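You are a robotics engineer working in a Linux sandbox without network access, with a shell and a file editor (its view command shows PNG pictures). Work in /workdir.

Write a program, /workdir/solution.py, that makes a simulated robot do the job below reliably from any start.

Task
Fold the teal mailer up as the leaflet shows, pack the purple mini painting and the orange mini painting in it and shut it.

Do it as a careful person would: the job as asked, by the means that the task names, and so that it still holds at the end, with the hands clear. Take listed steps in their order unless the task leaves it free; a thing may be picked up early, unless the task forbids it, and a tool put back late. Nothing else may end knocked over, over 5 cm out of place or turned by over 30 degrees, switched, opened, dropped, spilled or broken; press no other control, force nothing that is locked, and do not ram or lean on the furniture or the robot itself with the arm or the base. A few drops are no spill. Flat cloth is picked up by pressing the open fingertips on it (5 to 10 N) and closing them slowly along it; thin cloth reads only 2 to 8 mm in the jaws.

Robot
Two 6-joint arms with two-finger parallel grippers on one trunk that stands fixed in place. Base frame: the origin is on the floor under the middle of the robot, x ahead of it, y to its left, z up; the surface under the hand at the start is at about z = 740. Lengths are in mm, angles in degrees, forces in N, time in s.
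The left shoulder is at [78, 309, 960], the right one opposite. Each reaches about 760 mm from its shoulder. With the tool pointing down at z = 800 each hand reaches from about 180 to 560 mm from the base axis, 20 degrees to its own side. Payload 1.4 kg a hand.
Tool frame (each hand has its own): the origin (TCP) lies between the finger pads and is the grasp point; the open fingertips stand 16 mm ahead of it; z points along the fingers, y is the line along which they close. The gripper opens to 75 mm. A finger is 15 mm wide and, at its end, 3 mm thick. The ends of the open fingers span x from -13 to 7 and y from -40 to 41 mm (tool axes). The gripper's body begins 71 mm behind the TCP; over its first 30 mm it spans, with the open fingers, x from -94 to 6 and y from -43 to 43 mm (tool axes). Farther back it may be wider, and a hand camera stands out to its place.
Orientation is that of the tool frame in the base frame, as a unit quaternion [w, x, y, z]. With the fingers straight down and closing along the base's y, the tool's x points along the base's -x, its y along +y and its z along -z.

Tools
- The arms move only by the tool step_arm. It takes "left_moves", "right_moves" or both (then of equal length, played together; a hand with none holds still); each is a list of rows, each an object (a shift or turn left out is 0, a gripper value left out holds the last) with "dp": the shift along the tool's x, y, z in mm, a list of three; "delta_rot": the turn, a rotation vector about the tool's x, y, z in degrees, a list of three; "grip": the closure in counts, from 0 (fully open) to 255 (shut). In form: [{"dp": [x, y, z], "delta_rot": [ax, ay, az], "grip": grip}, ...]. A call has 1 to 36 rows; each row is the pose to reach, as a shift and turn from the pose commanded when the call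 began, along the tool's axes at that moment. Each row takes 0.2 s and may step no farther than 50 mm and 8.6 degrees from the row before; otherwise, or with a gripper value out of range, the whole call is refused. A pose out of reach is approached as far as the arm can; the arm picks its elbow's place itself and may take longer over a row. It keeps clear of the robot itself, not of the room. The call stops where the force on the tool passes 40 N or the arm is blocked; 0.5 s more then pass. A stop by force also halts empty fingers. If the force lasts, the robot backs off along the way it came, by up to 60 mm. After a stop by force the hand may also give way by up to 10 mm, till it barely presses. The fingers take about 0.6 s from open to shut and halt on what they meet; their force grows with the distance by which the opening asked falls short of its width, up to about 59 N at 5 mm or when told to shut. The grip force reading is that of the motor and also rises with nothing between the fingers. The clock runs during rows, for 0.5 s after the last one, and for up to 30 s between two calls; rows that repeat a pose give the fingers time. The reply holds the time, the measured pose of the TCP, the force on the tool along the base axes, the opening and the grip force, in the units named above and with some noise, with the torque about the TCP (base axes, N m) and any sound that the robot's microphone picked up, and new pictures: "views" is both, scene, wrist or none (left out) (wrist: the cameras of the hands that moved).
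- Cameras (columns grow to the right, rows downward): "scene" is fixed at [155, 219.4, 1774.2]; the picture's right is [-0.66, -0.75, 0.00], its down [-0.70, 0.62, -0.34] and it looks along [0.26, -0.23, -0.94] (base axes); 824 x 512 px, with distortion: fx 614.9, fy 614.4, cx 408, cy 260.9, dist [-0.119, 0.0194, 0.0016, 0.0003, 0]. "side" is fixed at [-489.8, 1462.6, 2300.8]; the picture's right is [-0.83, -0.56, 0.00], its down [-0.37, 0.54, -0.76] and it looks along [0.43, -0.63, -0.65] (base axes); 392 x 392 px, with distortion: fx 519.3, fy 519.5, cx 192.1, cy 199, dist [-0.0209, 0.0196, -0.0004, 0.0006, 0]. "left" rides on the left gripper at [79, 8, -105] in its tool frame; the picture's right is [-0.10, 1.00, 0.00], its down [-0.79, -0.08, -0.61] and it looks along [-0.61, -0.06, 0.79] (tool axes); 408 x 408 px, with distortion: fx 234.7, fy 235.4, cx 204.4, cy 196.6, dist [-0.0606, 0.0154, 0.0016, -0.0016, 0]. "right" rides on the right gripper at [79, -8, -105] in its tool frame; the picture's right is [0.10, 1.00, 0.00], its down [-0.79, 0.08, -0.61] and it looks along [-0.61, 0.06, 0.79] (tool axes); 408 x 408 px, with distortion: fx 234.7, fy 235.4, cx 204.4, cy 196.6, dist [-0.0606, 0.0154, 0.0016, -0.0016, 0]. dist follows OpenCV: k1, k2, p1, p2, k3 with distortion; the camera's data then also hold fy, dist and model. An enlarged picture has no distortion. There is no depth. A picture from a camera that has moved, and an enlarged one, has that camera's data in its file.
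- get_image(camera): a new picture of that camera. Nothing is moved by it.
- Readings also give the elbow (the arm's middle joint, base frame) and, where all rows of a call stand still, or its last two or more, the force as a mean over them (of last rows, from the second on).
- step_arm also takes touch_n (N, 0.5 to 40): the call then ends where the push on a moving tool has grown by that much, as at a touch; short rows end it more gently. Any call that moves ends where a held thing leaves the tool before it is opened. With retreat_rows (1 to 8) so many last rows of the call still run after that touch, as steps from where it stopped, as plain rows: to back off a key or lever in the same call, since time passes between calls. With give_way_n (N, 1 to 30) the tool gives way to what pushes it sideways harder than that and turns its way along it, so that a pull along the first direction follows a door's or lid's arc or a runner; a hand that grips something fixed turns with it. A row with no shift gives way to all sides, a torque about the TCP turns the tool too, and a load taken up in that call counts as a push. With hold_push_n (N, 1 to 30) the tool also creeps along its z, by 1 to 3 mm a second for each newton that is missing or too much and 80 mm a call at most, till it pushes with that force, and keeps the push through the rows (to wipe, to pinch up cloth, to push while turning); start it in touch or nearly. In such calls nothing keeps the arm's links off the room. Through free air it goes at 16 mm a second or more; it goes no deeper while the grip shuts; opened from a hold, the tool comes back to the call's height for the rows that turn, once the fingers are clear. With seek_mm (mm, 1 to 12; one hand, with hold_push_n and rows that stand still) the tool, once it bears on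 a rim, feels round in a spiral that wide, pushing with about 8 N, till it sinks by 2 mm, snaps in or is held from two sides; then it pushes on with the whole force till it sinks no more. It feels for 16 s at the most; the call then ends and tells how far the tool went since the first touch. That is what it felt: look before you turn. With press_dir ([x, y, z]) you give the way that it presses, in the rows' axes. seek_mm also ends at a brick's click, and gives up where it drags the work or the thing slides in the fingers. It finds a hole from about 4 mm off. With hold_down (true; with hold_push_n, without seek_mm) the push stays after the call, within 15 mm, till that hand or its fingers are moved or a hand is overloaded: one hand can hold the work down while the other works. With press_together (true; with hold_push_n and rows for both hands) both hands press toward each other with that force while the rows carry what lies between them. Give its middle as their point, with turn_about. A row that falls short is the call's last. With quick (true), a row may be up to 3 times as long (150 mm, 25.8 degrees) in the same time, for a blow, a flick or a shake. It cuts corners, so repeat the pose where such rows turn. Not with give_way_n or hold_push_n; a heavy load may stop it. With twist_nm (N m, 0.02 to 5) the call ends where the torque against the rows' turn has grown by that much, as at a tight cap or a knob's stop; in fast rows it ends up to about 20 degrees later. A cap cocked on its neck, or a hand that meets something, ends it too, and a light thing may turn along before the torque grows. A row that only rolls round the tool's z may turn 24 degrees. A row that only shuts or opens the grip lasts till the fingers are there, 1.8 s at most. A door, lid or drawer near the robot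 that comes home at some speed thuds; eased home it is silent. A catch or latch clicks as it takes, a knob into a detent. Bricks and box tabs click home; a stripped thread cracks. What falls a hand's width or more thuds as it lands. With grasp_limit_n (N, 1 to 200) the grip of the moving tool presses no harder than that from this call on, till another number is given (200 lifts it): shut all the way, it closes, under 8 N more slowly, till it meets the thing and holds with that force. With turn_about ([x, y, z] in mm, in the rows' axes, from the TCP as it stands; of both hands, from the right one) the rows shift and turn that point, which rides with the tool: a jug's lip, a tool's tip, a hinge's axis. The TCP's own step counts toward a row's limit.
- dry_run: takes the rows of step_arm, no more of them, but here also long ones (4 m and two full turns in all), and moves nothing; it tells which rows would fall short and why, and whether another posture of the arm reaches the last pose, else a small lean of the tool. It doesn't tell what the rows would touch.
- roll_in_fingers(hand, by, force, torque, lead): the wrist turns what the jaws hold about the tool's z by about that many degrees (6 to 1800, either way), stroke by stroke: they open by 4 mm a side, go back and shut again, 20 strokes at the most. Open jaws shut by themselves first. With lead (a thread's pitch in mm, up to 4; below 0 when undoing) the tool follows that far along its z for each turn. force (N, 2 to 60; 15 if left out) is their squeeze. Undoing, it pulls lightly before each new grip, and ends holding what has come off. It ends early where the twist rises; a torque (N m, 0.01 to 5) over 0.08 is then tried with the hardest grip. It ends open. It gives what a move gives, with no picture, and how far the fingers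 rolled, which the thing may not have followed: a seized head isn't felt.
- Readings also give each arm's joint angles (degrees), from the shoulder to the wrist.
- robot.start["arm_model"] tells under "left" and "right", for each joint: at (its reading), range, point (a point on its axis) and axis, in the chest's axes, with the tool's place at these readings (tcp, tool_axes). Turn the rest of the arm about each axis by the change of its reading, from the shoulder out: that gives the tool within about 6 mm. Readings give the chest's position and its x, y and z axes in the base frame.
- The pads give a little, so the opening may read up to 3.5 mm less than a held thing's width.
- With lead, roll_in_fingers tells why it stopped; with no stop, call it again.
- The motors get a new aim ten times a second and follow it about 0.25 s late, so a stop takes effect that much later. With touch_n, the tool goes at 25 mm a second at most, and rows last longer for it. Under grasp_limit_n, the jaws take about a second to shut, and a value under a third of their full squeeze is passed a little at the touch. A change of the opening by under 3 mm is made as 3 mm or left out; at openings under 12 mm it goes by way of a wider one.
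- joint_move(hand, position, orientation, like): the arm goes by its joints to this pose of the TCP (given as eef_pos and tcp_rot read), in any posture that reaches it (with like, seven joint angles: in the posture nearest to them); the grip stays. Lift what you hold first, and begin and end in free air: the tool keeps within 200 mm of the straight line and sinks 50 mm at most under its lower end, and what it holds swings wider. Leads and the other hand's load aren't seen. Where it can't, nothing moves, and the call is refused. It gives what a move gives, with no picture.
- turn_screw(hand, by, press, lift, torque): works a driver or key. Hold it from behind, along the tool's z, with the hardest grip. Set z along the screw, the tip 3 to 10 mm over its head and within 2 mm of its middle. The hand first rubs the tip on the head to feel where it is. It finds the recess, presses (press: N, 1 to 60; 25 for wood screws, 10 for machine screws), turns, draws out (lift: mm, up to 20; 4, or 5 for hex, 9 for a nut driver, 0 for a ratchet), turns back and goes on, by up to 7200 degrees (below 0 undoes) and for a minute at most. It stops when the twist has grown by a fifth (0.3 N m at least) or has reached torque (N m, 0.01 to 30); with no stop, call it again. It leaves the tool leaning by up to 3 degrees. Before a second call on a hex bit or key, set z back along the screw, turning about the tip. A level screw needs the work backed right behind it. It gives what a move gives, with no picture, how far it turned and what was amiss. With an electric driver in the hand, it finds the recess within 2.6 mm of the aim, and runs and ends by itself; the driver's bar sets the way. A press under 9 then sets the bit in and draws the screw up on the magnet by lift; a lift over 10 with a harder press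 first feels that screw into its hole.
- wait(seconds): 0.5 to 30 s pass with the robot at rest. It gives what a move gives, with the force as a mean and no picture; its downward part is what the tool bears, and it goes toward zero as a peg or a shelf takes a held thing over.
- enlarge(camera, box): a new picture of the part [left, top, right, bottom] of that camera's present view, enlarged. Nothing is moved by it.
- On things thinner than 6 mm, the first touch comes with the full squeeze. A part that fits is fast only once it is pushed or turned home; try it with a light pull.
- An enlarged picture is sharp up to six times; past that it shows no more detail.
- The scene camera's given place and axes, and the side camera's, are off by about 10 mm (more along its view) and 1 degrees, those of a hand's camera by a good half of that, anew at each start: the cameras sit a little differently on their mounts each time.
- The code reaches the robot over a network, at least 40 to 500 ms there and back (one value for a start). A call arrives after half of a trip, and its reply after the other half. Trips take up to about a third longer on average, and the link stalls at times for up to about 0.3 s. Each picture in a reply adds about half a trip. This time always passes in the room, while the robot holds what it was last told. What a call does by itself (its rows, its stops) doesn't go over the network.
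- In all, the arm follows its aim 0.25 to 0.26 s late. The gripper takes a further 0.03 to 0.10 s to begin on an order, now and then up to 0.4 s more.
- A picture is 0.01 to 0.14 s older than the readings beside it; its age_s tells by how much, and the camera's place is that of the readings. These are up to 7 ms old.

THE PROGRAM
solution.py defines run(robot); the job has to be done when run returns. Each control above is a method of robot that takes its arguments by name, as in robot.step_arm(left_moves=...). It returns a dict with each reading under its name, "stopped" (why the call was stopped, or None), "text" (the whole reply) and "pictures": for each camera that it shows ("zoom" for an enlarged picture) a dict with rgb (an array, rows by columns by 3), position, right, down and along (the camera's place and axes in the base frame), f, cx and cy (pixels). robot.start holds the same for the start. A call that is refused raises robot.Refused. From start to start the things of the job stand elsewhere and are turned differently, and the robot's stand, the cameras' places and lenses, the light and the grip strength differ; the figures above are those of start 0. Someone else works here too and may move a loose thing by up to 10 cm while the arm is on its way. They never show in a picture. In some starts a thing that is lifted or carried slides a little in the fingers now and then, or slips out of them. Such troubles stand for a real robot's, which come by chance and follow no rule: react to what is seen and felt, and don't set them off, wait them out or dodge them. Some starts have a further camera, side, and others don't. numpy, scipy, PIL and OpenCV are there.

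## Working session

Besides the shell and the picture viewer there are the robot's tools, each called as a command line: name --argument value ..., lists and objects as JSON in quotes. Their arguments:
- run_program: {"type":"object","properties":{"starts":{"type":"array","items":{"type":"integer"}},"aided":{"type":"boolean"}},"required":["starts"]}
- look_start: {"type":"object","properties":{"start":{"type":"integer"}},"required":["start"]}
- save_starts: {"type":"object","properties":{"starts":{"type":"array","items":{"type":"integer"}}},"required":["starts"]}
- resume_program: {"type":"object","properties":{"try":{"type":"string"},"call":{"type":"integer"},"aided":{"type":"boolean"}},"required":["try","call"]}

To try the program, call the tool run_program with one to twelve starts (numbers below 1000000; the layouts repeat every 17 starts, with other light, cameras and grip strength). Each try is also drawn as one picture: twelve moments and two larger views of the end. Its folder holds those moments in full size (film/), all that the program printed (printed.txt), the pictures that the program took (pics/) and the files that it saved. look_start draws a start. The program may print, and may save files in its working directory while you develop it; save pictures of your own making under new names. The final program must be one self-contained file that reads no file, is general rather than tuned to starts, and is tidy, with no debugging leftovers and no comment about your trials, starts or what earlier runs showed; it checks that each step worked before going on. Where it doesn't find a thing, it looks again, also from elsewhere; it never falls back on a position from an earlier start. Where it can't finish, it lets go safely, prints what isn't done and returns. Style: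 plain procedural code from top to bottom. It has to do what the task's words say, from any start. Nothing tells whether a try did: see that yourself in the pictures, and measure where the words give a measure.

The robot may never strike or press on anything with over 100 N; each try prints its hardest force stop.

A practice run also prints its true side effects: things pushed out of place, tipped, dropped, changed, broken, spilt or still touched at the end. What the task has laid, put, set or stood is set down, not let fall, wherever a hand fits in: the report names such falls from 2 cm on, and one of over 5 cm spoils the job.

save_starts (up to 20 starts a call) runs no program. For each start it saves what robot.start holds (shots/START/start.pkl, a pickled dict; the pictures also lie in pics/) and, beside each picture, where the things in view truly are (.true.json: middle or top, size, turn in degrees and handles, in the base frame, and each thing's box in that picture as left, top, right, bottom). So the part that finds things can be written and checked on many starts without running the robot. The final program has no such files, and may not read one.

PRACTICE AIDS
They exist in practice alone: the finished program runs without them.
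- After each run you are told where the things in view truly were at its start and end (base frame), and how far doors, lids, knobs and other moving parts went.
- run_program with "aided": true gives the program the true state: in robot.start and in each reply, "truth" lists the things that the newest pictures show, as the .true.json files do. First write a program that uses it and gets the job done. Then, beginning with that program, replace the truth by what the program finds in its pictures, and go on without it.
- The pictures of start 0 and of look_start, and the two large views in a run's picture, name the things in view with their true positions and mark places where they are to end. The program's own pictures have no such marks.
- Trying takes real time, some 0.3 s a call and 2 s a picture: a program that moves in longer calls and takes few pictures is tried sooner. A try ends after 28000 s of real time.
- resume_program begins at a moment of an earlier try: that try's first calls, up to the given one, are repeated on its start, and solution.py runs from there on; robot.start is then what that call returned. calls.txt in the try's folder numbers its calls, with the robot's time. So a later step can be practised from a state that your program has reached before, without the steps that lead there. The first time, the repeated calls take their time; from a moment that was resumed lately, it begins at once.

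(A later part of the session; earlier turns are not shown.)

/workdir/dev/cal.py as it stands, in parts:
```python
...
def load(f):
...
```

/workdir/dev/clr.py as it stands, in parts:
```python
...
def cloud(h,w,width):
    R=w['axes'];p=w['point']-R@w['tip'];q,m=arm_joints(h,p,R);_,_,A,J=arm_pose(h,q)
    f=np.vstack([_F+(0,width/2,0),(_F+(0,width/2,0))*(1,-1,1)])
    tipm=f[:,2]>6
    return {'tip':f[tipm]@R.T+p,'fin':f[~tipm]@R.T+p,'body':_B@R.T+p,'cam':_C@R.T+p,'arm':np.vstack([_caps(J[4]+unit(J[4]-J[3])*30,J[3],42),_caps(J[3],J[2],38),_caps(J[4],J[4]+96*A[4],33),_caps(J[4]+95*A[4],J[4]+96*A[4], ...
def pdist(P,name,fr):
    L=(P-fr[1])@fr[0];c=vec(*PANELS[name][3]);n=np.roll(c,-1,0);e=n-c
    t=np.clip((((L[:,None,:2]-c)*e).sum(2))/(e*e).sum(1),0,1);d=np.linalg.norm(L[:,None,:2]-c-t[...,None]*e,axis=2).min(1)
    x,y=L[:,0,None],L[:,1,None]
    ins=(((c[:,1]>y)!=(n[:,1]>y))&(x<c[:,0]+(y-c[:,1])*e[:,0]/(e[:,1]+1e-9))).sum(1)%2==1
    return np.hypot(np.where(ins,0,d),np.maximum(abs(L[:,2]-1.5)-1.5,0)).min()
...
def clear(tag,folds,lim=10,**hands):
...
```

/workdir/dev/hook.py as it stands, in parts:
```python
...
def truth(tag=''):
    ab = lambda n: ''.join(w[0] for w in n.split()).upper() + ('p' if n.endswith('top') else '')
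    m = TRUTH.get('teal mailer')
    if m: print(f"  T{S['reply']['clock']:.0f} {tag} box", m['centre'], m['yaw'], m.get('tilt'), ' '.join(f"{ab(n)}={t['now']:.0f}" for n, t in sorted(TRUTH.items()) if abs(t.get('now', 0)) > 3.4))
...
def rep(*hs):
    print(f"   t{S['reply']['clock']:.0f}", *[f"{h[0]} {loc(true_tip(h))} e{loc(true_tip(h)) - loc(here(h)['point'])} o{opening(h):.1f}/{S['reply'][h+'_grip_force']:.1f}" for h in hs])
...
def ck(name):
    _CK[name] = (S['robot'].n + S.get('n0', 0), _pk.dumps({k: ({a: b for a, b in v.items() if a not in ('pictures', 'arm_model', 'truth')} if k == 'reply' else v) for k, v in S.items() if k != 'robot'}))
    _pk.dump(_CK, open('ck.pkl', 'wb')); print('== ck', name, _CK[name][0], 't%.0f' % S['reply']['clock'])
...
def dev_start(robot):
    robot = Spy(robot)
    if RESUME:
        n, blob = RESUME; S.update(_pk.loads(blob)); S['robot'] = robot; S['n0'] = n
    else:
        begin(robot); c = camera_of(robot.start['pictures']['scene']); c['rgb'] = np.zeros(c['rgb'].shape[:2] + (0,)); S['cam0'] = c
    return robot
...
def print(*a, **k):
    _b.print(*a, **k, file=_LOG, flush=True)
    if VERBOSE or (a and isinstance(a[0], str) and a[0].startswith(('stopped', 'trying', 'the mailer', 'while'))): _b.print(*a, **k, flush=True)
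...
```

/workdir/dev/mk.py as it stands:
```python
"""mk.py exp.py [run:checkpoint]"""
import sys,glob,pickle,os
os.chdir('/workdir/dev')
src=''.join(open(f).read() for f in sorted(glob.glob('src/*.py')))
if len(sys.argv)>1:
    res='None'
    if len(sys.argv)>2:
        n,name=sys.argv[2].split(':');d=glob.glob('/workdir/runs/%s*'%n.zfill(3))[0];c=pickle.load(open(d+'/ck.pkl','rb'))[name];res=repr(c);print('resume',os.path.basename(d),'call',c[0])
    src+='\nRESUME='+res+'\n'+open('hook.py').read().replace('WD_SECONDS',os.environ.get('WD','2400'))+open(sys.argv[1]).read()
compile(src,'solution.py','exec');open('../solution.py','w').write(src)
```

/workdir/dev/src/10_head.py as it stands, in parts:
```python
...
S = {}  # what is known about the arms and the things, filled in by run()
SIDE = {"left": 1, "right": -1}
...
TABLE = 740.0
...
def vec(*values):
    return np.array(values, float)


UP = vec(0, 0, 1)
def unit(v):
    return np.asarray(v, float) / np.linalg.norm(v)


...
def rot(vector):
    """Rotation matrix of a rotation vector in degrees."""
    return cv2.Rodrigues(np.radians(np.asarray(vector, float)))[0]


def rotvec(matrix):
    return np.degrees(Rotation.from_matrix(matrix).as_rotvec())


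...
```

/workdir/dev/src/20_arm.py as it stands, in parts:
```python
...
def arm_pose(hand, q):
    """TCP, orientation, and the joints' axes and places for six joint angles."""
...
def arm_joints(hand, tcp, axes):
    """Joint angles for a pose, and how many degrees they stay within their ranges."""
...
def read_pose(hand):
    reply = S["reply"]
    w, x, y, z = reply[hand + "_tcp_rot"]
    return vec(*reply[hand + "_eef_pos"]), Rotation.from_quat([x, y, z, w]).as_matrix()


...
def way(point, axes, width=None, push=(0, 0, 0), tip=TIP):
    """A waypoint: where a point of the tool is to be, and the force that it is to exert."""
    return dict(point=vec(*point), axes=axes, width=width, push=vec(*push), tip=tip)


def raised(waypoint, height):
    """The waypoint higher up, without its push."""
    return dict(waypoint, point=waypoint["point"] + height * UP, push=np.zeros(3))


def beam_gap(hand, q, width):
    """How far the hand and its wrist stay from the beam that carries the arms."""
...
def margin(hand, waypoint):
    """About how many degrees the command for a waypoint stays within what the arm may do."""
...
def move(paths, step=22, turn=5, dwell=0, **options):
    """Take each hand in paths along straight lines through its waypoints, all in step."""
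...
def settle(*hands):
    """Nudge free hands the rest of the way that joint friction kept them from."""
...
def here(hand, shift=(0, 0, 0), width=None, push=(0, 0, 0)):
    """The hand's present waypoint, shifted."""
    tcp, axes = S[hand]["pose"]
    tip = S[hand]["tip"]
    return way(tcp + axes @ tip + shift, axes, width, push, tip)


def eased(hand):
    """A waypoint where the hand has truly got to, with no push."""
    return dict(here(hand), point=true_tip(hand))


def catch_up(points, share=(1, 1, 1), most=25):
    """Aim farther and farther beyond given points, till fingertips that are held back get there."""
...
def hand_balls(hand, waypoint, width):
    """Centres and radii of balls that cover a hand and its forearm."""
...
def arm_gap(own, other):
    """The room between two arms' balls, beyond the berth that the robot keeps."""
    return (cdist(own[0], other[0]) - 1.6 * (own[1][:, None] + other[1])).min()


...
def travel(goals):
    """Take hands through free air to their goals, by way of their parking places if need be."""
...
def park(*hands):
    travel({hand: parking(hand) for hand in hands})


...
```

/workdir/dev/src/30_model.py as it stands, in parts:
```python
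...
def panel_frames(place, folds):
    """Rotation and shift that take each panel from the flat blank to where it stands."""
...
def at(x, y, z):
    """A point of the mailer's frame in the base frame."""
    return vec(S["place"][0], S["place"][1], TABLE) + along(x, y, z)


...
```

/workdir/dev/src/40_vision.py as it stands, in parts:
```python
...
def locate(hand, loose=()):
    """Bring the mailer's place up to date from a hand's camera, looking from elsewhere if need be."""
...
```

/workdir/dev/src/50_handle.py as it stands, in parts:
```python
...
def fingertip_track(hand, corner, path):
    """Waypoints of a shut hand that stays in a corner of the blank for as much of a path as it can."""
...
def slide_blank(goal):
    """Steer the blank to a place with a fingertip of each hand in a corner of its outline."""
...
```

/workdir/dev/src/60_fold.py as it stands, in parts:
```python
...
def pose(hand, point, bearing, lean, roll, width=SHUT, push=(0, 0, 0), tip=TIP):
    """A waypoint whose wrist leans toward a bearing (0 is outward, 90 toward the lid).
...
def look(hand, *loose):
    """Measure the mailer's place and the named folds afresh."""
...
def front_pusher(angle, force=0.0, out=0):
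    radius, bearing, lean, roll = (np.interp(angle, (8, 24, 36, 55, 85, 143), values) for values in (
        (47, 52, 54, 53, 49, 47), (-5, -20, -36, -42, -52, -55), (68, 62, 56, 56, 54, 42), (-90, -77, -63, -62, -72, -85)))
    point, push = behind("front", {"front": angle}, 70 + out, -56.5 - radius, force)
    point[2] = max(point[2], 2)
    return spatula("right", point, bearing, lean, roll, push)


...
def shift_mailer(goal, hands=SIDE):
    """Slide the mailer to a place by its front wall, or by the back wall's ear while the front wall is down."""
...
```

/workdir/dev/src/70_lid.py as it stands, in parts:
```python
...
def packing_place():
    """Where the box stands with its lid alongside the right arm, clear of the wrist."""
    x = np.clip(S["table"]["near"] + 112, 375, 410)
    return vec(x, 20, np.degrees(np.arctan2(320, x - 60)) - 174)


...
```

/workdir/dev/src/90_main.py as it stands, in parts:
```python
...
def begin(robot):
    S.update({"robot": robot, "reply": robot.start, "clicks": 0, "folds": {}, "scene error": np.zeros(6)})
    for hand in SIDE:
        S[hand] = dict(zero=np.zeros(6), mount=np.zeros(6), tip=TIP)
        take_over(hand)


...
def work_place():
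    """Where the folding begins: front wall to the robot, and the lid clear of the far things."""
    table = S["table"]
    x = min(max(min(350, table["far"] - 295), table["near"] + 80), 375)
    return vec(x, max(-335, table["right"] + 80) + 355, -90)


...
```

```bash
cd /workdir/dev; cat > x1.py <<'EOF'
VERBOSE=True
def run(robot):
    dev_start(robot)
    park('left','right'); locate('right'); truth('start')
    for F,shift in ((4,vec(-20,-30,-12)),(8,vec(0,-30,-12)),(8,vec(30,0,-12)),(13,vec(-30,-20,-15))):
        path=[S['place']+shift*k/4 for k in range(5)]
        pts={'left':(40,190),'right':(-150,0)}
        tracks={h:fingertip_track(h,pts[h],path) for h in SIDE}
        print(F,[len(t) for t in tracks.values()])
        if min(len(t) for t in tracks.values())<5: continue
        for t in tracks.values():
            for w in t: w['point']=w['point']+3*UP
        travel({h:raised(tracks[h][0],50) for h in SIDE})
        move({h:[raised(tracks[h][0],8)] for h in SIDE}); settle(*SIDE)
        move({h:[tracks[h][0],dict(tracks[h][0],push=-F*UP)] for h in SIDE},step=4); rep(*SIDE)
        for t in tracks.values():
            for a,b in zip(t,t[1:]): b['push']=F*(.4*unit(b['point']-a['point'])-UP)
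        move({h:t[1:] for h,t in tracks.items()},step=8)
        S['place']=path[-1]; rep(*SIDE)
        catch_up({h:t[-1]['point'] for h,t in tracks.items()},(1,1,0)); rep(*SIDE)
        move({h:[eased(h),raised(eased(h),60)] for h in SIDE},step=12)
        locate('right'); print('want',path[-1],'from',path[0],'got',S['place'])
EOF
python3 mk.py x1.py 074_start6:s2
```

```text
resume 074_start6 call 85
```

resume_program --try "074_start6" --call 85 --aided true

```text
start 6: the program ran to its end; ended at 176 s after 45 calls; force stops 0; side effects: none; picture: runs/075_start6/film.png
truly, at the start (base frame, mm): teal mailer middle [454.0, 139.0, 741.0], turned 49.0 degrees; purple mini painting middle [551.0, -137.0, 749.0], turned 64.0 degrees; teal mailer inside top [451.0, 141.0, 743.0], turned 49.0 degrees; orange mini painting middle [407.0, -123.0, 749.0], turned 76.0 degrees; teal mailer left inner wall middle [330.0, -4.0, 741.0], turned to 0.0 degrees (shut 90.0, open 0.0); teal mailer left wall top middle [352.0, 22.0, 741.0], turned to 0.0 degrees (shut 90.0, open 0.0); teal mailer left back ear middle [317.0, 113.0, 741.0], turned to 0.0 degrees (shut 90.0, open 0.0); teal mailer left lid wing middle [257.0, 178.0, 741.0], turned to 0.0 degrees (shut 90.0, open 0.0); teal mailer left front ear middle [447.0, -1.0, 741.0], turned to -0.0 degrees (shut 90.0, open 0.0); teal mailer left outer wall middle [375.0, 48.0, 741.0], turned to -0.0 degrees (shut 90.0, open 0.0); teal mailer back wall middle [388.0, 197.0, 741.0], turned to -0.0 degrees (shut 90.0, open 0.0); teal mailer lid middle [323.0, 253.0, 741.0], turned to -0.0 degrees (shut 90.0, open 0.0); teal mailer tuck flap middle [260.0, 308.0, 741.0], turned to -0.0 degrees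 (shut 90.0, open 0.0); teal mailer right lid wing middle [388.0, 329.0, 741.0], turned to 0.0 degrees (shut 90.0, open 0.0); teal mailer right back ear middle [461.0, 279.0, 741.0], turned to 0.0 degrees (shut 90.0, open 0.0); teal mailer front wall middle [520.0, 81.0, 741.0], turned to 0.0 degrees (shut 90.0, open 0.0)
truly, at the end (base frame, mm): teal mailer middle [432.0, 97.0, 742.0], turned 26.0 degrees; purple mini painting middle [328.0, -332.0, 749.0], turned 0.0 degrees; teal mailer inside top [430.0, 101.0, 743.0], turned 26.0 degrees; orange mini painting middle [525.0, -331.0, 749.0], turned 0.0 degrees; teal mailer left wall top middle [292.0, 30.0, 742.0], turned to -0.2 degrees (shut 90.0, open 0.0); teal mailer left inner wall middle [262.0, 15.0, 742.0], turned to 0.2 degrees (shut 90.0, open 0.0); teal mailer left outer wall middle [324.0, 45.0, 742.0], turned to 0.0 degrees (shut 90.0, open 0.0); teal mailer lid middle [355.0, 254.0, 741.0], turned to 0.0 degrees (shut 90.0, open 0.0); teal mailer right lid wing middle [445.0, 299.0, 742.0], turned to 0.1 degrees (shut 90.0, open 0.0); teal mailer tuck flap middle [319.0, 329.0, 742.0], turned to 0.0 degrees (shut 90.0, open 0.0); teal mailer left back ear middle [295.0, 127.0, 742.0], turned to 0.0 degrees (shut 90.0, open 0.0); teal mailer back wall middle [393.0, 177.0, 742.0], turned to -0.0 degrees (shut 90.0, open 0.0); teal mailer left front ear middle [371.0, -29.0, 742.0], turned to 0.0 degrees (shut 90.0, open 0.0); teal mailer right back ear middle [492.0, 224.0, 742.0], turned to 0.0 degrees (shut 90.0, open 0.0); teal mailer left lid wing middle [265.0, 211.0, 742.0], turned to 0.0 degrees (shut 90.0, open 0.0); teal mailer front wall middle [470.0, 19.0, 742.0], turned to 0.0 degrees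 (shut 90.0, open 0.0)
truly, parts that move: teal mailer left inner wall turns from 90 (shut) to 0 (open) degrees: 0 at the start, 0 to 0.3 on the way, 0.2 at the end; teal mailer left wall top turns from 90 (shut) to 0 (open) degrees: 0 at the start, -0.3 to 0.2 on the way, -0.2 at the end; teal mailer left back ear turns from 90 (shut) to 0 (open) degrees: 0 at the start, 0 to 0 on the way, 0 at the end; teal mailer left lid wing turns from 90 (shut) to 0 (open) degrees: 0 at the start, 0 to 0 on the way, 0 at the end; teal mailer left front ear turns from 90 (shut) to 0 (open) degrees: -0 at the start, -0 to -0 on the way, 0 at the end; teal mailer left outer wall turns from 90 (shut) to 0 (open) degrees: -0 at the start, -0 to -0 on the way, 0 at the end; teal mailer back wall turns from 90 (shut) to 0 (open) degrees: -0 at the start, -0 to -0 on the way, -0 at the end; teal mailer lid turns from 90 (shut) to 0 (open) degrees: -0 at the start, -0 to -0 on the way, 0 at the end
  T118 start box [454.0, 139.0, 741.0] 49.0 0 
4 [5, 5]
   t126 l [ 38.5 190.7   3.9] e[-1.5  0.7  0.9] o0.0/34.5 r [-150.7   -0.1    4.6] e[-0.7 -0.1  1.6] o0.0/34.5
   t129 l [ 33.4 200.6   3.8] e[-6.6 10.6  0.8] o0.0/33.9 r [-140.2   -4.3    5.9] e[ 9.8 -4.3  2.9] o0.0/34.5
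   t132 l [ 36.1 194.1   3.6] e[-16.7  21.3   0.6] o0.0/35.0 r [-150.7    1.2    5.9] e[ 8.3 -2.2  2.9] o0.0/34.7
want [423.8 104.9  36.9] from [443.8 134.9  48.9] got [432.7 120.   41.5]
8 [5, 5]
   t141 l [ 39.3 190.3   3.9] e[-0.7  0.3  0.9] o0.0/34.8 r [-148.6    2.9    5. ] e[1.4 2.9 2. ] o0.0/34.4
   t143 l [ 16.2 214.8   3.3] e[-23.8  24.8   0.3] o0.0/34.6 r [-138.8    1.     6. ] e[11.2  1.   3. ] o0.0/35.2
   t143 l [ 16.2 214.8   3.3] e[-23.8  24.8   0.3] o0.0/34.6 r [-138.8    1.     6. ] e[11.2  1.   3. ] o0.0/35.2
want [432.7  90.   29.5] from [432.7 120.   41.5] got [430.4 113.7  39.2]
8 [5, 5]
   t152 l [ 38.6 190.3   3.9] e[-1.4  0.3  0.9] o0.0/34.2 r [-148.7    1.5    4.8] e[1.3 1.5 1.8] o0.0/35.1
   t155 l [ -4.4 204.4   2.7] e[-44.4  14.4  -0.3] o0.0/34.5 r [-162.8  -11.6    4. ] e[-12.8 -11.6   1. ] o0.0/35.2
   t155 l [ -4.4 204.4   2.7] e[-44.4  14.4  -0.3] o0.0/34.5 r [-162.8  -11.6    4. ] e[-12.8 -11.6   1. ] o0.0/35.2
want [460.4 113.7  27.2] from [430.4 113.7  39.2] got [441.7 115.1  36. ]
13 [5, 5]
   t166 l [ 41.6 188.8   3.6] e[ 1.6 -1.2  0.6] o0.0/34.7 r [-148.1    3.1    4.8] e[1.9 3.1 1.8] o0.0/34.2
   t168 l [ 32.8 194.9   3.4] e[-7.2  4.9  0.4] o0.0/34.6 r [-134.2   -6.8    6.2] e[15.8 -6.8  3.2] o0.0/34.0
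   t172 l [ 36.2 191.    3. ] e[-18.8   9.1  -0. ] o0.0/34.8 r [-149.3    4.     6.6] e[19.4  5.   3.6] o0.0/34.8
want [411.7  95.1  21. ] from [441.7 115.1  36. ] got [420.1 100.1  25.9]
```

```bash
cd /workdir/dev; cat > fake.py <<'EOF'
"""run step code without physics: reports IK limits, beam and arm-to-arm gaps"""
from clr import *
import clr,sys,pickle
LOW={};LIM=dict(ik=3,beam=6,arm=8,fore=15)
def where():
    f=sys._getframe();o=[]
    while f: o.append('%s'%(f.f_code.co_name));f=f.f_back
    return '<'.join([x for x in o if not x.startswith(('where','step_arm','send','move','<','note','call','f','trial')) or x.startswith('fold')][:2])
def note(kind,h,v,extra=''):
    k=(kind,h[0],where())
    if not v>=LIM[kind] and not v>=LOW.get(k,(99,))[0]: LOW[k]=(round(float(v)) if v==v else -999,extra)
def fore_gap(h,q):
    J=arm_pose(h,q)[3];P=np.linspace(J[2],J[3],8)[:,::2]-(159,852)
    return (np.linalg.norm(np.maximum(P,0),axis=1)+np.minimum(P.max(1),0)).min()-40
class Fake:
    Refused=KeyError
    def step_arm(s,**k):
        r=dict(S['reply'],text='',stopped=None);n=max(len(k.get(h+'_moves',())) for h in SIDE);seq={}
        for h in SIDE:
            p0,R0=read_pose(h);seq[h]=[(p0,R0,r[h+'_opening'])]*n
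            if h+'_moves' in k:
                pr=np.zeros(3);rr=np.eye(3);seq[h]=[]
                for row in k[h+'_moves']:
                    if 'grip' in row: r[h+'_opening']=max(75*(1-row['grip']/255),s.stop)
                    d=np.linalg.norm(vec(*row['dp'])-pr);a=np.linalg.norm(rotvec(rr.T@rot(row['delta_rot'])));pr=vec(*row['dp']);rr=rot(row['delta_rot'])
                    if d>50 or a>8.6: print('  ROW too long',h,round(d),round(a,1),where())
                    p,R=p0+R0@pr,R0@rr;seq[h].append((p,R,r[h+'_opening']));q,m=arm_joints(h,p,R)
                    note('ik',h,m+2,str(q));note('beam',h,beam_gap(h,q,r[h+'_opening']));note('fore',h,fore_gap(h,q))
                q=Rotation.from_matrix(R).as_quat();r[h+'_eef_pos']=p;r[h+'_tcp_rot']=[q[3],*q[:3]]
        for a,b in list(zip(seq['left'],seq['right']))[::-2]:
            note('arm','-',arm_gap(*[hand_balls(h,way(x[0],x[1],tip=vec(0,0,0)),x[2]) for h,x in (('left',a),('right',b))]))
        return r
    def wait(s,seconds): return S['reply']
    stop=58
    start={h+k:v for h in SIDE for k,v in(('_eef_pos',[300,280*SIDE[h],950]),('_tcp_rot',[0,0,1,0]),('_opening',75))}
clr.locate=lambda *a,**k:None;clr.settle=lambda *a:None;clr.DBG=lambda *a:None;clr.ZOOM=clr.DBG2=lambda *a:None;clr.true_tip=lambda h:clr.here(h)["point"]
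clr.rep=clr.truth=clr.peek=clr.ck=clr.SEEN=lambda *a:None
def trial(f,places=((300,20,-90),(350,20,-90),(430,30,-90)),table=None):
    for p in places:
        begin(Fake());S['place']=vec(*p);S['table']=table or dict(near=p[0]-135,far=p[0]+300,right=-450);LOW.clear()
        try: f()
        except Trouble as e: print(p,'TROUBLE',e,[l.split(' in ')[-1] for l in __import__('traceback').format_exc().split('\n') if 'File' in l][-4:])
        print(p,'; '.join(f'{k[0]} {k[1]} {k[2]} {v[0]} {v[1]}' for k,v in LOW.items()))
EOF
cat > fs.py <<'EOF'
from fake import *
import json,glob
Fake.stop=0
TAB=pickle.load(open('tabs.pkl','rb')) if glob.glob('tabs.pkl') else {}
for s in map(int,sys.argv[1:] or range(17)):
    t=[x for f in sorted(glob.glob(f'/workdir/shots/{s}/pics/*.true.json')) for x in json.load(open(f))] if 0 else None
    p,tab=TAB[s];print('== start',s,tab)
    trial(lambda:(park('left','right'),slide_blank(work_place())),[p],tab)
EOF
cat tb.py | head -30; ls /workdir/shots/3 /workdir/shots/3/pics; head -c 600 /workdir/shots/3/pics/*scene.true.json
```

```text
from clr import *
import pickle,json
for s in range(17):
    st=pickle.load(open(f'../shots/{s}/start.pkl','rb'))
    cams=[camera_of(st['pictures'][n]) for n in ('left','right','scene')]
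    tr=json.load(open(glob.glob(f'../shots/{s}/pics/*scene.true.json')[0]))
    tr=tr if isinstance(tr,list) else tr['things']
    T={t['name']:t for t in tr}
    m=T['teal mailer'];S['place']=vec(*m['centre'][:2],m['yaw'])
    measure_table(cams)
    print(s,S['place'],{k:int(v) for k,v in S['table'].items()},[(n[:1],T[n]['centre'][:2],T[n]['yaw']) for n in T if 'painting' in n and 'goal' not in n],[n for n in T if 'mailer' not in n and 'painting' not in n])
/workdir/shots/3:
pics
start.pkl

/workdir/shots/3/pics:
000_left.json
000_left.png
000_left.true.json
000_right.json
000_right.png
000_right.true.json
000_scene.json
000_scene.png
000_scene.true.json
000_side.json
000_side.png
000_side.true.json
{"time_s": 0.0, "things": [{"name": "teal mailer", "centre": [306.0, 155.0, 741.0], "size": [176.0, 113.0, 3.0], "yaw": -166.0, "tilt": 0, "foot_top_z": [740.0, 743.0], "box": [323, 177, 421, 262]}, {"name": "purple mini painting", "centre": [208.0, -163.0, 749.0], "size": [102.0, 51.0, 18.0], "yaw": -17.0, "tilt": 0, "foot_top_z": [740.0, 758.0], "box": [385, 351, 442, 390]}, {"name": "teal mailer inside", "top": [307.0, 152.0, 743.0], "size": [132.0, 86.0], "yaw": -166.0}, {"name": "orange mini painting", "centre": [463.0, -170.0, 749.0], "size": [102.0, 51.0, 18.0], "yaw": 66.0, "tilt": 0, 
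```

```bash
cd /workdir/dev; cat >> tb.py <<'EOF'
    globals().setdefault('TAB',{})[s]=(S['place'].copy(),{k:float(v) for k,v in S['table'].items()})
pickle.dump(TAB,open('tabs.pkl','wb'))
EOF
python3 tb.py; time python3 fs.py 2>&1 | cut -c1-420
```

```text
0 [412.  61. -79.] {'near': 220, 'far': 750, 'right': -585} [('p', [296.0, -256.0], 50.0), ('o', [457.0, -276.0], -26.0)] []
1 [ 335.  201. -132.] {'near': 145, 'far': 665, 'right': -525} [('p', [255.0, -224.0], 115.0), ('o', [385.0, -144.0], 16.0)] []
2 [400. 217. -26.] {'near': 210, 'far': 565, 'right': -410} [('p', [333.0, -202.0], -55.0), ('o', [576.0, -34.0], 76.0)] []
3 [ 306.  155. -166.] {'near': 95, 'far': 625, 'right': -500} [('p', [208.0, -163.0], -17.0), ('o', [463.0, -170.0], 66.0)] []
4 [316.  67. -66.] {'near': 160, 'far': 690, 'right': -545} [('p', [338.0, -314.0], -49.0), ('o', [482.0, -229.0], 84.0)] []
5 [280.  42. -84.] {'near': 155, 'far': 675, 'right': -565} [('p', [244.0, -334.0], 78.0), ('o', [521.0, -201.0], 18.0)] []
6 [454. 139.  49.] {'near': 275, 'far': 795, 'right': -480} [('p', [551.0, -137.0], 64.0), ('o', [407.0, -123.0], 76.0)] []
7 [ 323.  199. -108.] {'near': 190, 'far': 750, 'right': -425} [('p', [353.0, -182.0], -9.0), ('o', [553.0, -90.0], 62.0)] []
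8 [337. 148. -81.] {'near': 185, 'far': 660, 'right': -445} [('p', [231.0, -116.0], 81.0), ('o', [424.0, -203.0], 102.0)] []
9 [358. 193. -69.] {'near': 200, 'far': 680, 'right': -445} [('p', [413.0, -178.0], -68.0), ('o', [555.0, -47.0], -26.0)] []
10 [380.  -3. -65.] {'near': 135, 'far': 725, 'right': -525} [('p', [250.0, -315.0], -98.0), ('o', [203.0, -148.0], -61.0)] []
11 [405.  61. -70.] {'near': 215, 'far': 730, 'right': -495} [('p', [314.0, -186.0], -115.0), ('o', [477.0, -279.0], 2.0)] []
12 [307. 132. -55.] {'near': 165, 'far': 705, 'right': -500} [('p', [292.0, -189.0], 66.0), ('o', [410.0, -179.0], 63.0)] []
13 [ 406.  162. -101.] {'near': 215, 'far': 745, 'right': -540} [('p', [425.0, -284.0], -94.0), ('o', [561.0, -176.0], 108.0)] []
14 [352. 299. -97.] {'near': 170, 'far': 630, 'right': -430} [('p', [445.0, -45.0], -46.0), ('o', [274.0, -7.0], 51.0)] []
15 [416.  43. -92.] {'near': 275, 'far': 820, 'right': -575} [('p', [426.0, -284.0], -79.0), ('o', [589.0, -198.0], 7.0)] []
16 [494.  83.  12.] {'near': 250, 'far': 815, 'right': -445} [('p', [361.0, -220.0], 56.0), ('o', [617.0, -93.0], 36.0)] []
<string>:118: RuntimeWarning: invalid value encountered in arccos
<string>:119: RuntimeWarning: invalid value encountered in arccos
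== start 0 {'near': 220.0, 'far': 750.0, 'right': -585.0}
  slid ((-97, 122), (97, 122)) 13 [350.  20. -90.] [350.  20. -90.]
[412.  61. -79.] 
== start 1 {'near': 145.0, 'far': 665.0, 'right': -525.0}
  slid ((-97, 122), (97, 122)) 13 [350.  20. -90.] [350.  20. -90.]
[ 335.  201. -132.] arm - slide_blank -11 ; arm - catch_up<slide_blank 2 
== start 2 {'near': 210.0, 'far': 565.0, 'right': -410.0}
  slid ((-144, 64), (144, -64)) 8 [276. 101. -63.] [276. 101. -63.]
  slid ((-97, 122), (97, 122)) 13 [290.  25. -90.] [290.  25. -90.]
[400. 217. -26.] beam r slide_blank 3 ; beam r catch_up<slide_blank 0 ; arm - slide_blank -7 ; arm - catch_up<slide_blank 4 
== start 3 {'near': 95.0, 'far': 625.0, 'right': -500.0}
  slid ((-97, 122), (97, 122)) 13 [330.  20. -90.] [330.  20. -90.]
[ 306.  155. -166.] arm - travel<slide_blank -16 ; beam r slide_blank -2 ; arm - slide_blank -1 
== start 4 {'near': 160.0, 'far': 690.0, 'right': -545.0}
  slid ((-97, 122), (97, 122)) 13 [350.  20. -90.] [350.  20. -90.]
[316.  67. -66.] arm - slide_blank -5 ; arm - catch_up<slide_blank 7 
== start 5 {'near': 155.0, 'far': 675.0, 'right': -565.0}
  slid ((-97, 122), (97, 122)) 13 [350.  20. -90.] [350.  20. -90.]
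[280.  42. -84.] arm - slide_blank -11 
== start 6 {'near': 275.0, 'far': 795.0, 'right': -480.0}
  slid ((97, 122), (-97, 122)) 4 [425.  83.  14.] [425.  83.  14.]
  slid ((-97, 122), (144, -64)) 13 [355.  20. -90.] [355.  20. -90.]
[454. 139.  49.] arm - slide_blank -13 ; arm - catch_up<slide_blank -3 ; arm - travel<slide_blank -13 ; beam r slide_blank -3 ; beam r catch_up<slide_blank -5 
== start 7 {'near': 190.0, 'far': 750.0, 'right': -425.0}
  slid ((-97, 122), (97, 122)) 13 [350.  20. -90.] [350.  20. -90.]
[ 323.  199. -108.] arm - slide_blank -2 ; arm - catch_up<slide_blank 3 
== start 8 {'near': 185.0, 'far': 660.0, 'right': -445.0}
  slid ((-97, 122), (97, 122)) 13 [350.  20. -90.] [350.  20. -90.]
[337. 148. -81.] 
== start 9 {'near': 200.0, 'far': 680.0, 'right': -445.0}
  slid ((-97, 122), (97, 122)) 13 [350.  20. -90.] [350.  20. -90.]
[358. 193. -69.] 
== start 10 {'near': 135.0, 'far': 725.0, 'right': -525.0}
  slid ((-97, 122), (97, 122)) 13 [350.  20. -90.] [350.  20. -90.]
[380.  -3. -65.] arm - slide_blank -8 ; arm - catch_up<slide_blank -6 
== start 11 {'near': 215.0, 'far': 730.0, 'right': -495.0}
  slid ((-97, 122), (97, 122)) 13 [350.  20. -90.] [350.  20. -90.]
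[405.  61. -70.] 
== start 12 {'near': 165.0, 'far': 705.0, 'right': -500.0}
  slid ((-97, 122), (97, 122)) 13 [350.  20. -90.] [350.  20. -90.]
[307. 132. -55.] 
== start 13 {'near': 215.0, 'far': 745.0, 'right': -540.0}
  slid ((-97, 122), (97, 122)) 13 [350.  20. -90.] [350.  20. -90.]
[ 406.  162. -101.] 
== start 14 {'near': 170.0, 'far': 630.0, 'right': -430.0}
  slid ((-97, 122), (97, 122)) 13 [335.  20. -90.] [335.  20. -90.]
[352. 299. -97.] 
== start 15 {'near': 275.0, 'far': 820.0, 'right': -575.0}
  slid ((-97, 122), (97, 122)) 13 [355.  20. -90.] [355.  20. -90.]
[416.  43. -92.] arm - slide_blank -6 ; arm - catch_up<slide_blank -3 
== start 16 {'near': 250.0, 'far': 815.0, 'right': -445.0}
  slid ((97, 122), (-144, -64)) 5 [436.  47. -22.] [436.  47. -22.]
  slid ((-97, 122), (97, 122)) 13 [350.  20. -90.] [350.  20. -90.]
[494.  83.  12.] arm - slide_blank -13 ; arm - travel<slide_blank -47 
real	0m12.304s
user	0m12.432s
sys	0m0.044s
```

```bash
cd /workdir/dev; cat > fs2.py <<'EOF'
from fake import *
import fake
Fake.stop=0
LIM['fore']=60;LIM['arm']=20
def go(ck,places):
    def f():
        st=pickle.loads(pickle.load(open(ck[0]+'/ck.pkl','rb'))[ck[1]][1])
        S['table']=st['table']
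        for h in SIDE: S[h]['zero']=st[h]['zero'];print(h,st[h]['zero']*10)
        seq=list(places)
        def loc(*a):
            if sys._getframe(1).f_lineno>LINE and seq: S['place']=vec(*seq.pop(0));print({k:v for k,v in LOW.items()});LOW.clear()
        clr.locate=loc
        if not places: S['place']=st['place']
        park('left','right');slide_blank(work_place())
    return f
import inspect
LINE=slide_blank.__code__.co_firstlineno+25
trial(go(('../runs/074_start6','s2'),[(443.9,139.5,49),(438.8,89.8,19.9)]),[(443.9,139.5,49)])
trial(go(('../runs/074_start3','s2'),[]),[(306,155,-166)])
EOF
python3 fs2.py
```

```text
left [-8. -6.  4. 14. 16.  4.]
right [  1.  -0.  -0.  25. -13. -13.]
{('arm', '-', 'slide_blank'): (-42, ''), ('arm', '-', 'catch_up<slide_blank'): (-31, '')}
  slid ((97, 122), (-97, 122)) 4 [417.  83.  14.] [444. 140.  49.]
{('arm', '-', 'travel<slide_blank'): (-4, ''), ('arm', '-', 'slide_blank'): (-42, ''), ('arm', '-', 'catch_up<slide_blank'): (-31, '')}
  slid ((97, 122), (-97, 122)) 4 [417.  83.  14.] [439.  90.  20.]
  slid ((-97, 122), (144, -64)) 13 [350.  20. -90.] [350.  20. -90.]
(443.9, 139.5, 49) arm - travel<slide_blank -71 ; beam r slide_blank -10 ; beam r catch_up<slide_blank -13 
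left [ 11.  -9.  11.  22.  15. -18.]
right [ 17.  -7.   8. -11.  -8.  -5.]
  slid ((-97, 122), (97, 122)) 13 [320.  20. -90.] [320.  20. -90.]
(306, 155, -166) arm - travel<slide_blank -20 ; beam r slide_blank -3 ; arm - slide_blank -9 ; arm - catch_up<slide_blank 9 <string>:118: RuntimeWarning: invalid value encountered in arccos
<string>:119: RuntimeWarning: invalid value encountered in arccos
```

```bash
cd /workdir/dev; cat > fr.py <<'EOF'
"""replay a step from a checkpoint without physics: fr.py run ck"""
from fake import *
Fake.stop=2.5
LIM['arm']=25
def load(run,name):
    st=pickle.loads(pickle.load(open(glob.glob('../runs/'+run+'*')[0]+'/ck.pkl','rb'))[name][1]);S.update(st);S['robot']=Fake()
    for h in SIDE:
        p,R=S[h]['command'];q=Rotation.from_matrix(R).as_quat();S['reply'][h+'_eef_pos']=p;S['reply'][h+'_tcp_rot']=[q[3],*q[:3]]
def show(): print('; '.join(f'{k[0]} {k[1]} {k[2]} {v[0]} {v[1]}' for k,v in LOW.items()));LOW.clear()
if __name__=='__main__':
    load('074_start2','s10');look('right');print(packing_place());shift_mailer(packing_place(),['right']);show()
EOF
python3 fr.py; awk '$2>1172 && $2<1225' ../runs/074_start2/calls.txt | cut -c1-60 | paste - - - -
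```

```text
[ 375.   20. -129.]
arm - travel<clamp 8 ; arm - clamp<shift_mailer 15 ; arm - shift_mailer -1 ; arm - let_go<shift_mailer -41 ; arm - travel<go_home -41 
677 1174.7 s step_arm	678 1178.4 s step_arm	679 1178.5 s get_image	680 1178.8 s get_image
681 1183.1 s step_arm	682 1186.9 s step_arm	683 1187.0 s get_image	684 1188.2 s step_arm
685 1190.2 s step_arm	686 1191.8 s step_arm	687 1195.7 s step_arm	688 1198.5 s step_arm
689 1199.9 s step_arm	690 1201.3 s step_arm	691 1202.1 s step_arm	692 1203.5 s step_arm
693 1204.4 s step_arm	694 1205.2 s step_arm	695 1206.5 s step_arm	696 1207.5 s step_arm
697 1212.1 s step_arm	698 1213.2 s step_arm	699 1214.0 s joint_move	700 1214.8 s joint_move
701 1218.6 s step_arm	702 1218.7 s get_image	703 1219.1 s get_image	704 1223.1 s step_arm
705 1223.2 s get_image	706 1224.9 s step_arm		
```

```bash
cd /workdir/dev; cat > o10.py <<'EOF'
from fake import *
import itertools
begin(Fake())
res=[]
PL=[(385,5,-80),(400,40,-80),(392,20,-86),(400,20,-74)]
pre={}
for p in PL:
    S['place']=vec(*p)
    ws=[front_pusher(a,min(6,1+a/20)) for a in (4,30,55,80,100,120,135,146)]
    print(p,[round(margin('right',w)) for w in ws],round(margin('right',front_pusher(4,out=85))))
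    pre[p]=[hand_balls('right',w,75) for w in ws]
for x,y,b,l,r in itertools.product((-25,0,15,30,45),(30,40),(-20,-10,0,10),(35,45,55),(-180,-160,-140,-120,-90,160,140,120,90)):
    sc=[]
    for p in PL:
        S['place']=vec(*p);w=pose('left',(-x,y,3),b,l,r,push=(0,-2,-15))
        m=min(margin('left',w),margin('left',raised(w,45)))
        if m<3: break
        B=hand_balls('left',w,0);sc.append((m,min(arm_gap(B,o) for o in pre[p])))
    else: res.append((x,y,b,l,r,*np.min(sc,0).round()))
for x in (-25,0,15,30,45):
    for r in sorted([r for r in res if r[0]==x],key=lambda r:-r[-1])[:7]:
        S['place']=vec(*PL[0]);w=pose('left',(-r[0],r[1],3),*r[2:5])
        clear(str([float(v) for v in r]),{'back':50,'front':140},left=w)
EOF
python3 o10.py
```

```text
(385, 5, -80) [14, 15, 18, 19, 25, 31, 36, 37] 18
(400, 40, -80) [19, 19, 20, 22, 26, 31, 34, 36] 20
(392, 20, -86) [9, 13, 15, 17, 21, 26, 30, 31] 11
(400, 20, -74) [19, 24, 28, 29, 34, 40, 43, 44] 22
[-25.0, 40.0, -10.0, 55.0, -90.0, 27.0, 82.0] l m47 fin/base 2 fin/back 0 fin/lid 0 fin/LBE 0 fin/LW 0 body/table 9 body/back 4 body/lid 0 body/LBE 0 body/LO 6 body/LW 0
[-25.0, 30.0, -10.0, 55.0, -90.0, 24.0, 81.0] l m48 fin/base 2 fin/back 0 fin/lid 0 fin/LBE 0 fin/LW 0 body/table 9 body/back 5 body/lid 0 body/LBE 0 body/LO 6 body/LW 0
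[-25.0, 40.0, 0.0, 55.0, -90.0, 34.0, 81.0] l m41 fin/base 2 fin/back 0 fin/lid 0 fin/LBE 0 fin/LW 0 body/table 9 body/back 0 body/lid 0 body/LBE 0 body/LO 6 body/LW 0 arm/LW 6
[-25.0, 40.0, 10.0, 55.0, -90.0, 34.0, 81.0] l m36 fin/base 2 fin/back 0 fin/lid 0 fin/LBE 0 body/table 9 body/back 0 body/lid 0 body/LBE 0 body/LO 6 body/LW 0 arm/LW 0
[-25.0, 30.0, 0.0, 55.0, -90.0, 31.0, 80.0] l m41 fin/base 2 fin/back 0 fin/lid 0 fin/LBE 0 fin/LW 0 body/table 9 body/back 0 body/lid 0 body/LBE 0 body/LO 6 body/LW 0 arm/LW 9
[-25.0, 40.0, -20.0, 55.0, -90.0, 22.0, 80.0] l m45 fin/base 2 fin/back 0 fin/LBE 0 fin/LW 0 body/table 9 body/LBE 0 body/LO 6 body/LW 0
[-25.0, 30.0, 10.0, 55.0, -90.0, 34.0, 79.0] l m36 fin/base 2 fin/back 0 fin/lid 0 fin/LBE 0 body/table 9 body/back 0 body/lid 0 body/LBE 0 body/LO 6 body/LW 0 arm/LW 0
[0.0, 40.0, 10.0, 55.0, -90.0, 35.0, 61.0] l m37 fin/base 2 fin/back 0 fin/lid 0 body/table 9 body/base 6 body/back 0 body/lid 0 body/LBE 0 body/LO 8 body/LW 0 arm/lid 0 arm/flap 1 arm/LW 0
[0.0, 40.0, -10.0, 55.0, -90.0, 28.0, 60.0] l m49 fin/base 2 fin/back 0 fin/lid 0 fin/LBE 3 body/table 9 body/base 6 body/back 0 body/lid 0 body/LBE 0 body/LO 6 body/LW 0
[0.0, 40.0, 0.0, 55.0, -90.0, 34.0, 60.0] l m42 fin/base 2 fin/back 0 fin/lid 0 body/table 9 body/base 6 body/back 0 body/lid 0 body/LBE 0 body/LO 8 body/LW 0 arm/LW 2
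[0.0, 30.0, -10.0, 55.0, -90.0, 25.0, 59.0] l m50 fin/base 2 fin/back 0 fin/lid 0 fin/LBE 1 body/table 9 body/base 6 body/back 0 body/lid 0 body/LBE 0 body/LO 6 body/LW 0
[0.0, 30.0, 0.0, 55.0, -90.0, 31.0, 59.0] l m43 fin/base 2 fin/back 0 fin/lid 0 body/table 9 body/base 6 body/back 0 body/lid 0 body/LBE 0 body/LO 8 body/LW 0 arm/LW 7
[0.0, 30.0, -20.0, 55.0, -90.0, 19.0, 58.0] l m43 fin/base 2 fin/back 0 fin/lid 0 fin/LBE 0 fin/LW 0 body/table 9 body/base 6 body/front 2 body/back 0 body/lid 1 body/LFE 2 body/LBE 0 body/LO 6 body/LW 0
[0.0, 30.0, 10.0, 55.0, -90.0, 35.0, 58.0] l m37 fin/base 2 fin/back 0 fin/lid 0 body/table 9 body/base 6 body/back 0 body/lid 0 body/LBE 0 body/LO 8 body/LW 0 arm/lid 0 arm/flap 2 arm/LW 0
[15.0, 40.0, 0.0, 55.0, -90.0, 35.0, 46.0] l m43 fin/base 2 fin/back 0 fin/lid 0 body/table 9 body/base 6 body/back 0 body/lid 0 body/LBE 0 body/LW 0 arm/lid 5 arm/flap 7 arm/LW 2
[15.0, 40.0, 10.0, 55.0, -90.0, 35.0, 46.0] l m38 fin/base 2 fin/back 0 fin/lid 0 body/table 9 body/base 6 body/back 0 body/lid 0 body/LBE 0 body/LW 0 arm/lid 0 arm/flap 0 arm/LW 0
[15.0, 40.0, -10.0, 55.0, -90.0, 28.0, 45.0] l m51 fin/base 2 fin/back 0 fin/lid 0 body/table 9 body/base 6 body/back 0 body/lid 0 body/LBE 0 body/LW 0
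[15.0, 30.0, -20.0, 55.0, -90.0, 20.0, 44.0] l m44 fin/base 2 fin/back 0 fin/lid 0 fin/LBE 3 body/table 9 body/base 6 body/front 1 body/back 0 body/lid 0 body/LFE 8 body/LBE 0 body/LO 7 body/LW 0
[15.0, 30.0, -10.0, 55.0, -90.0, 25.0, 44.0] l m51 fin/base 2 fin/back 0 fin/lid 0 body/table 9 body/base 6 body/back 0 body/lid 0 body/LBE 0 body/LW 0
[15.0, 30.0, 0.0, 55.0, -90.0, 32.0, 44.0] l m44 fin/base 2 fin/back 0 fin/lid 0 body/table 9 body/base 6 body/back 0 body/lid 0 body/LBE 0 body/LW 0 arm/LW 9
[15.0, 30.0, 10.0, 55.0, -90.0, 35.0, 44.0] l m38 fin/base 2 fin/back 0 fin/lid 0 body/table 9 body/base 6 body/back 0 body/lid 0 body/LBE 0 body/LW 0 arm/lid 0 arm/flap 0 arm/LW 0
[30.0, 40.0, 10.0, 55.0, -90.0, 36.0, 33.0] l m39 fin/base 2 fin/back 0 fin/lid 0 body/table 9 body/base 6 body/back 0 body/lid 0 body/LBE 7 body/LW 0 arm/lid 0 arm/flap 0 arm/LW 0
[30.0, 40.0, 0.0, 55.0, -90.0, 35.0, 32.0] l m44 fin/base 2 fin/back 0 fin/lid 0 body/table 9 body/base 6 body/back 0 body/lid 0 body/LBE 3 body/LW 0 arm/lid 2 arm/flap 3 arm/LW 1
[30.0, 40.0, -10.0, 55.0, -90.0, 29.0, 30.0] l m52 fin/base 2 fin/back 0 fin/lid 0 body/table 9 body/base 6 body/back 0 body/lid 0 body/LBE 0 body/LW 0
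[30.0, 30.0, -20.0, 55.0, -90.0, 20.0, 29.0] l m44 fin/base 2 fin/back 0 fin/lid 0 body/table 9 body/base 6 body/front 1 body/back 0 body/lid 0 body/LBE 0 body/LW 4
[30.0, 30.0, -10.0, 55.0, -90.0, 26.0, 29.0] l m53 fin/base 2 fin/back 0 fin/lid 0 body/table 9 body/base 6 body/back 0 body/lid 0 body/LBE 0 body/LW 0
[30.0, 30.0, 0.0, 55.0, -90.0, 32.0, 29.0] l m45 fin/base 2 fin/back 0 fin/lid 0 body/table 9 body/base 6 body/back 0 body/lid 0 body/LBE 6 body/LW 0 arm/lid 10 arm/flap 9 arm/LW 7
[30.0, 30.0, 10.0, 55.0, -90.0, 36.0, 29.0] l m39 fin/base 2 fin/back 0 fin/lid 0 body/table 9 body/base 6 body/back 0 body/lid 0 body/LBE 6 body/LW 0 arm/lid 0 arm/flap 0 arm/LW 0
[45.0, 40.0, 10.0, 55.0, -90.0, 36.0, 19.0] l m39 fin/base 2 fin/back 0 fin/lid 0 body/table 9 body/base 6 body/back 0 body/lid 0 body/LW 0 arm/lid 0 arm/flap 0 arm/LW 0
[45.0, 40.0, 0.0, 55.0, -90.0, 36.0, 17.0] l m45 fin/base 2 fin/back 0 fin/lid 0 body/table 9 body/base 6 body/back 0 body/lid 0 body/LBE 9 body/LW 1 arm/lid 4 arm/flap 3 arm/LW 0
[45.0, 40.0, -10.0, 55.0, -90.0, 29.0, 16.0] l m53 fin/base 2 fin/back 0 fin/lid 0 body/table 9 body/base 6 body/back 0 body/lid 0 body/LW 2
[45.0, 30.0, -10.0, 55.0, -90.0, 26.0, 15.0] l m54 fin/base 2 fin/back 0 fin/lid 0 body/table 9 body/base 6 body/back 0 body/lid 0 body/LW 0
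[45.0, 30.0, 0.0, 55.0, -90.0, 33.0, 15.0] l m46 fin/base 2 fin/back 0 fin/lid 0 body/table 9 body/base 6 body/back 0 body/lid 0 body/LW 7 arm/LW 6
[45.0, 30.0, 10.0, 55.0, -90.0, 36.0, 15.0] l m40 fin/base 2 fin/back 0 fin/lid 0 body/table 9 body/base 6 body/back 0 body/lid 0 body/LW 0 arm/lid 0 arm/flap 0 arm/LW 0
[45.0, 30.0, -20.0, 55.0, -90.0, 21.0, 14.0] l m45 fin/base 2 fin/back 0 fin/lid 0 body/table 9 body/base 6 body/front 1 body/back 0 body/lid 0 body/LBE 0 body/LW 9
```

```bash
cd /workdir/dev; python3 - <<'EOF'
s=open('o10.py').read()
s=s[:s.index('for x in (-25,0')].replace("(-25,0,15,30,45),(30,40),(-20,-10,0,10),(35,45,55),(-180,-160,-140,-120,-90,160,140,120,90)","(0,15,30,45),(25,35),(-20,-10,0,10),(25,35,42,50),(-180,-165,-150,-135,165,150,135)")+'''
S['place']=vec(*PL[0])
frs=[panel_frames(S['place'],{'back':52,'front':f}) for f in (120,142)]
for x in (0,15,30,45):
    n=0
    for r in sorted([r for r in res if r[0]==x],key=lambda r:-r[-1]):
        w=pose('left',(-r[0],r[1],3),*r[2:5]);c=cloud('left',w,0)[0];P=np.vstack([v for k,v in c.items() if k!='tip']);P=P[np.linalg.norm(P-at(0,0,50),axis=1)<300]
        d=min(pdist(P,k,fr[k]) for fr in frs for k in ('front','back','lid','left back ear','left front ear','left wing'));d2=pdist(c['body'],'base',frs[0]['base'])
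        if d>=6:
            print([float(v) for v in r],round(d),round(d2),round(np.vstack([c['fin'],c['body']])[:,2].min()-TABLE));n+=1
            if n>5: break
'''
open('o10.py','w').write(s)
EOF
time python3 o10.py
```

```text
(385, 5, -80) [14, 15, 18, 19, 25, 31, 36, 37] 18
(400, 40, -80) [19, 19, 20, 22, 26, 31, 34, 36] 20
(392, 20, -86) [9, 13, 15, 17, 21, 26, 30, 31] 11
(400, 20, -74) [19, 24, 28, 29, 34, 40, 43, 44] 22
[0.0, 25.0, 10.0, 42.0, -150.0, 46.0, 5.0] 10 39 6
[0.0, 35.0, -10.0, 35.0, -150.0, 34.0, 4.0] 6 44 8
[0.0, 35.0, 0.0, 42.0, -165.0, 43.0, 4.0] 11 45 6
[0.0, 25.0, -20.0, 35.0, -150.0, 24.0, 3.0] 10 44 8
[0.0, 25.0, 0.0, 42.0, -165.0, 40.0, 1.0] 8 44 6
[0.0, 35.0, 0.0, 35.0, -150.0, 42.0, -0.0] 7 46 8
[15.0, 25.0, 10.0, 42.0, -150.0, 47.0, -7.0] 9 39 6
[15.0, 35.0, 0.0, 35.0, -150.0, 43.0, -9.0] 6 46 8
[15.0, 35.0, 0.0, 42.0, -165.0, 44.0, -9.0] 7 45 6
[15.0, 25.0, -20.0, 35.0, -150.0, 24.0, -10.0] 10 44 8
[15.0, 35.0, 10.0, 35.0, -150.0, 52.0, -13.0] 8 49 8
[15.0, 25.0, 10.0, 42.0, -165.0, 50.0, -15.0] 11 45 6
[30.0, 25.0, -20.0, 35.0, -150.0, 25.0, -23.0] 9 44 8
[30.0, 35.0, 10.0, 35.0, -150.0, 53.0, -23.0] 8 49 8
[30.0, 25.0, 10.0, 42.0, -165.0, 50.0, -24.0] 11 45 6
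[30.0, 25.0, 10.0, 35.0, -150.0, 50.0, -27.0] 11 46 8
[30.0, 35.0, 0.0, 42.0, -180.0, 50.0, -27.0] 12 50 7
[30.0, 25.0, -20.0, 25.0, -150.0, 32.0, -33.0] 10 54 9
[45.0, 35.0, 10.0, 35.0, -150.0, 53.0, -31.0] 8 49 8
[45.0, 25.0, -20.0, 35.0, -150.0, 26.0, -34.0] 9 44 8
[45.0, 25.0, 10.0, 35.0, -150.0, 51.0, -36.0] 10 46 8
[45.0, 25.0, 10.0, 42.0, -165.0, 51.0, -36.0] 11 45 6
[45.0, 35.0, 0.0, 42.0, -180.0, 50.0, -36.0] 12 50 7
[45.0, 35.0, 10.0, 35.0, -165.0, 54.0, -37.0] 8 53 8
real	1m36.191s
user	1m30.973s
sys	0m5.326s
```

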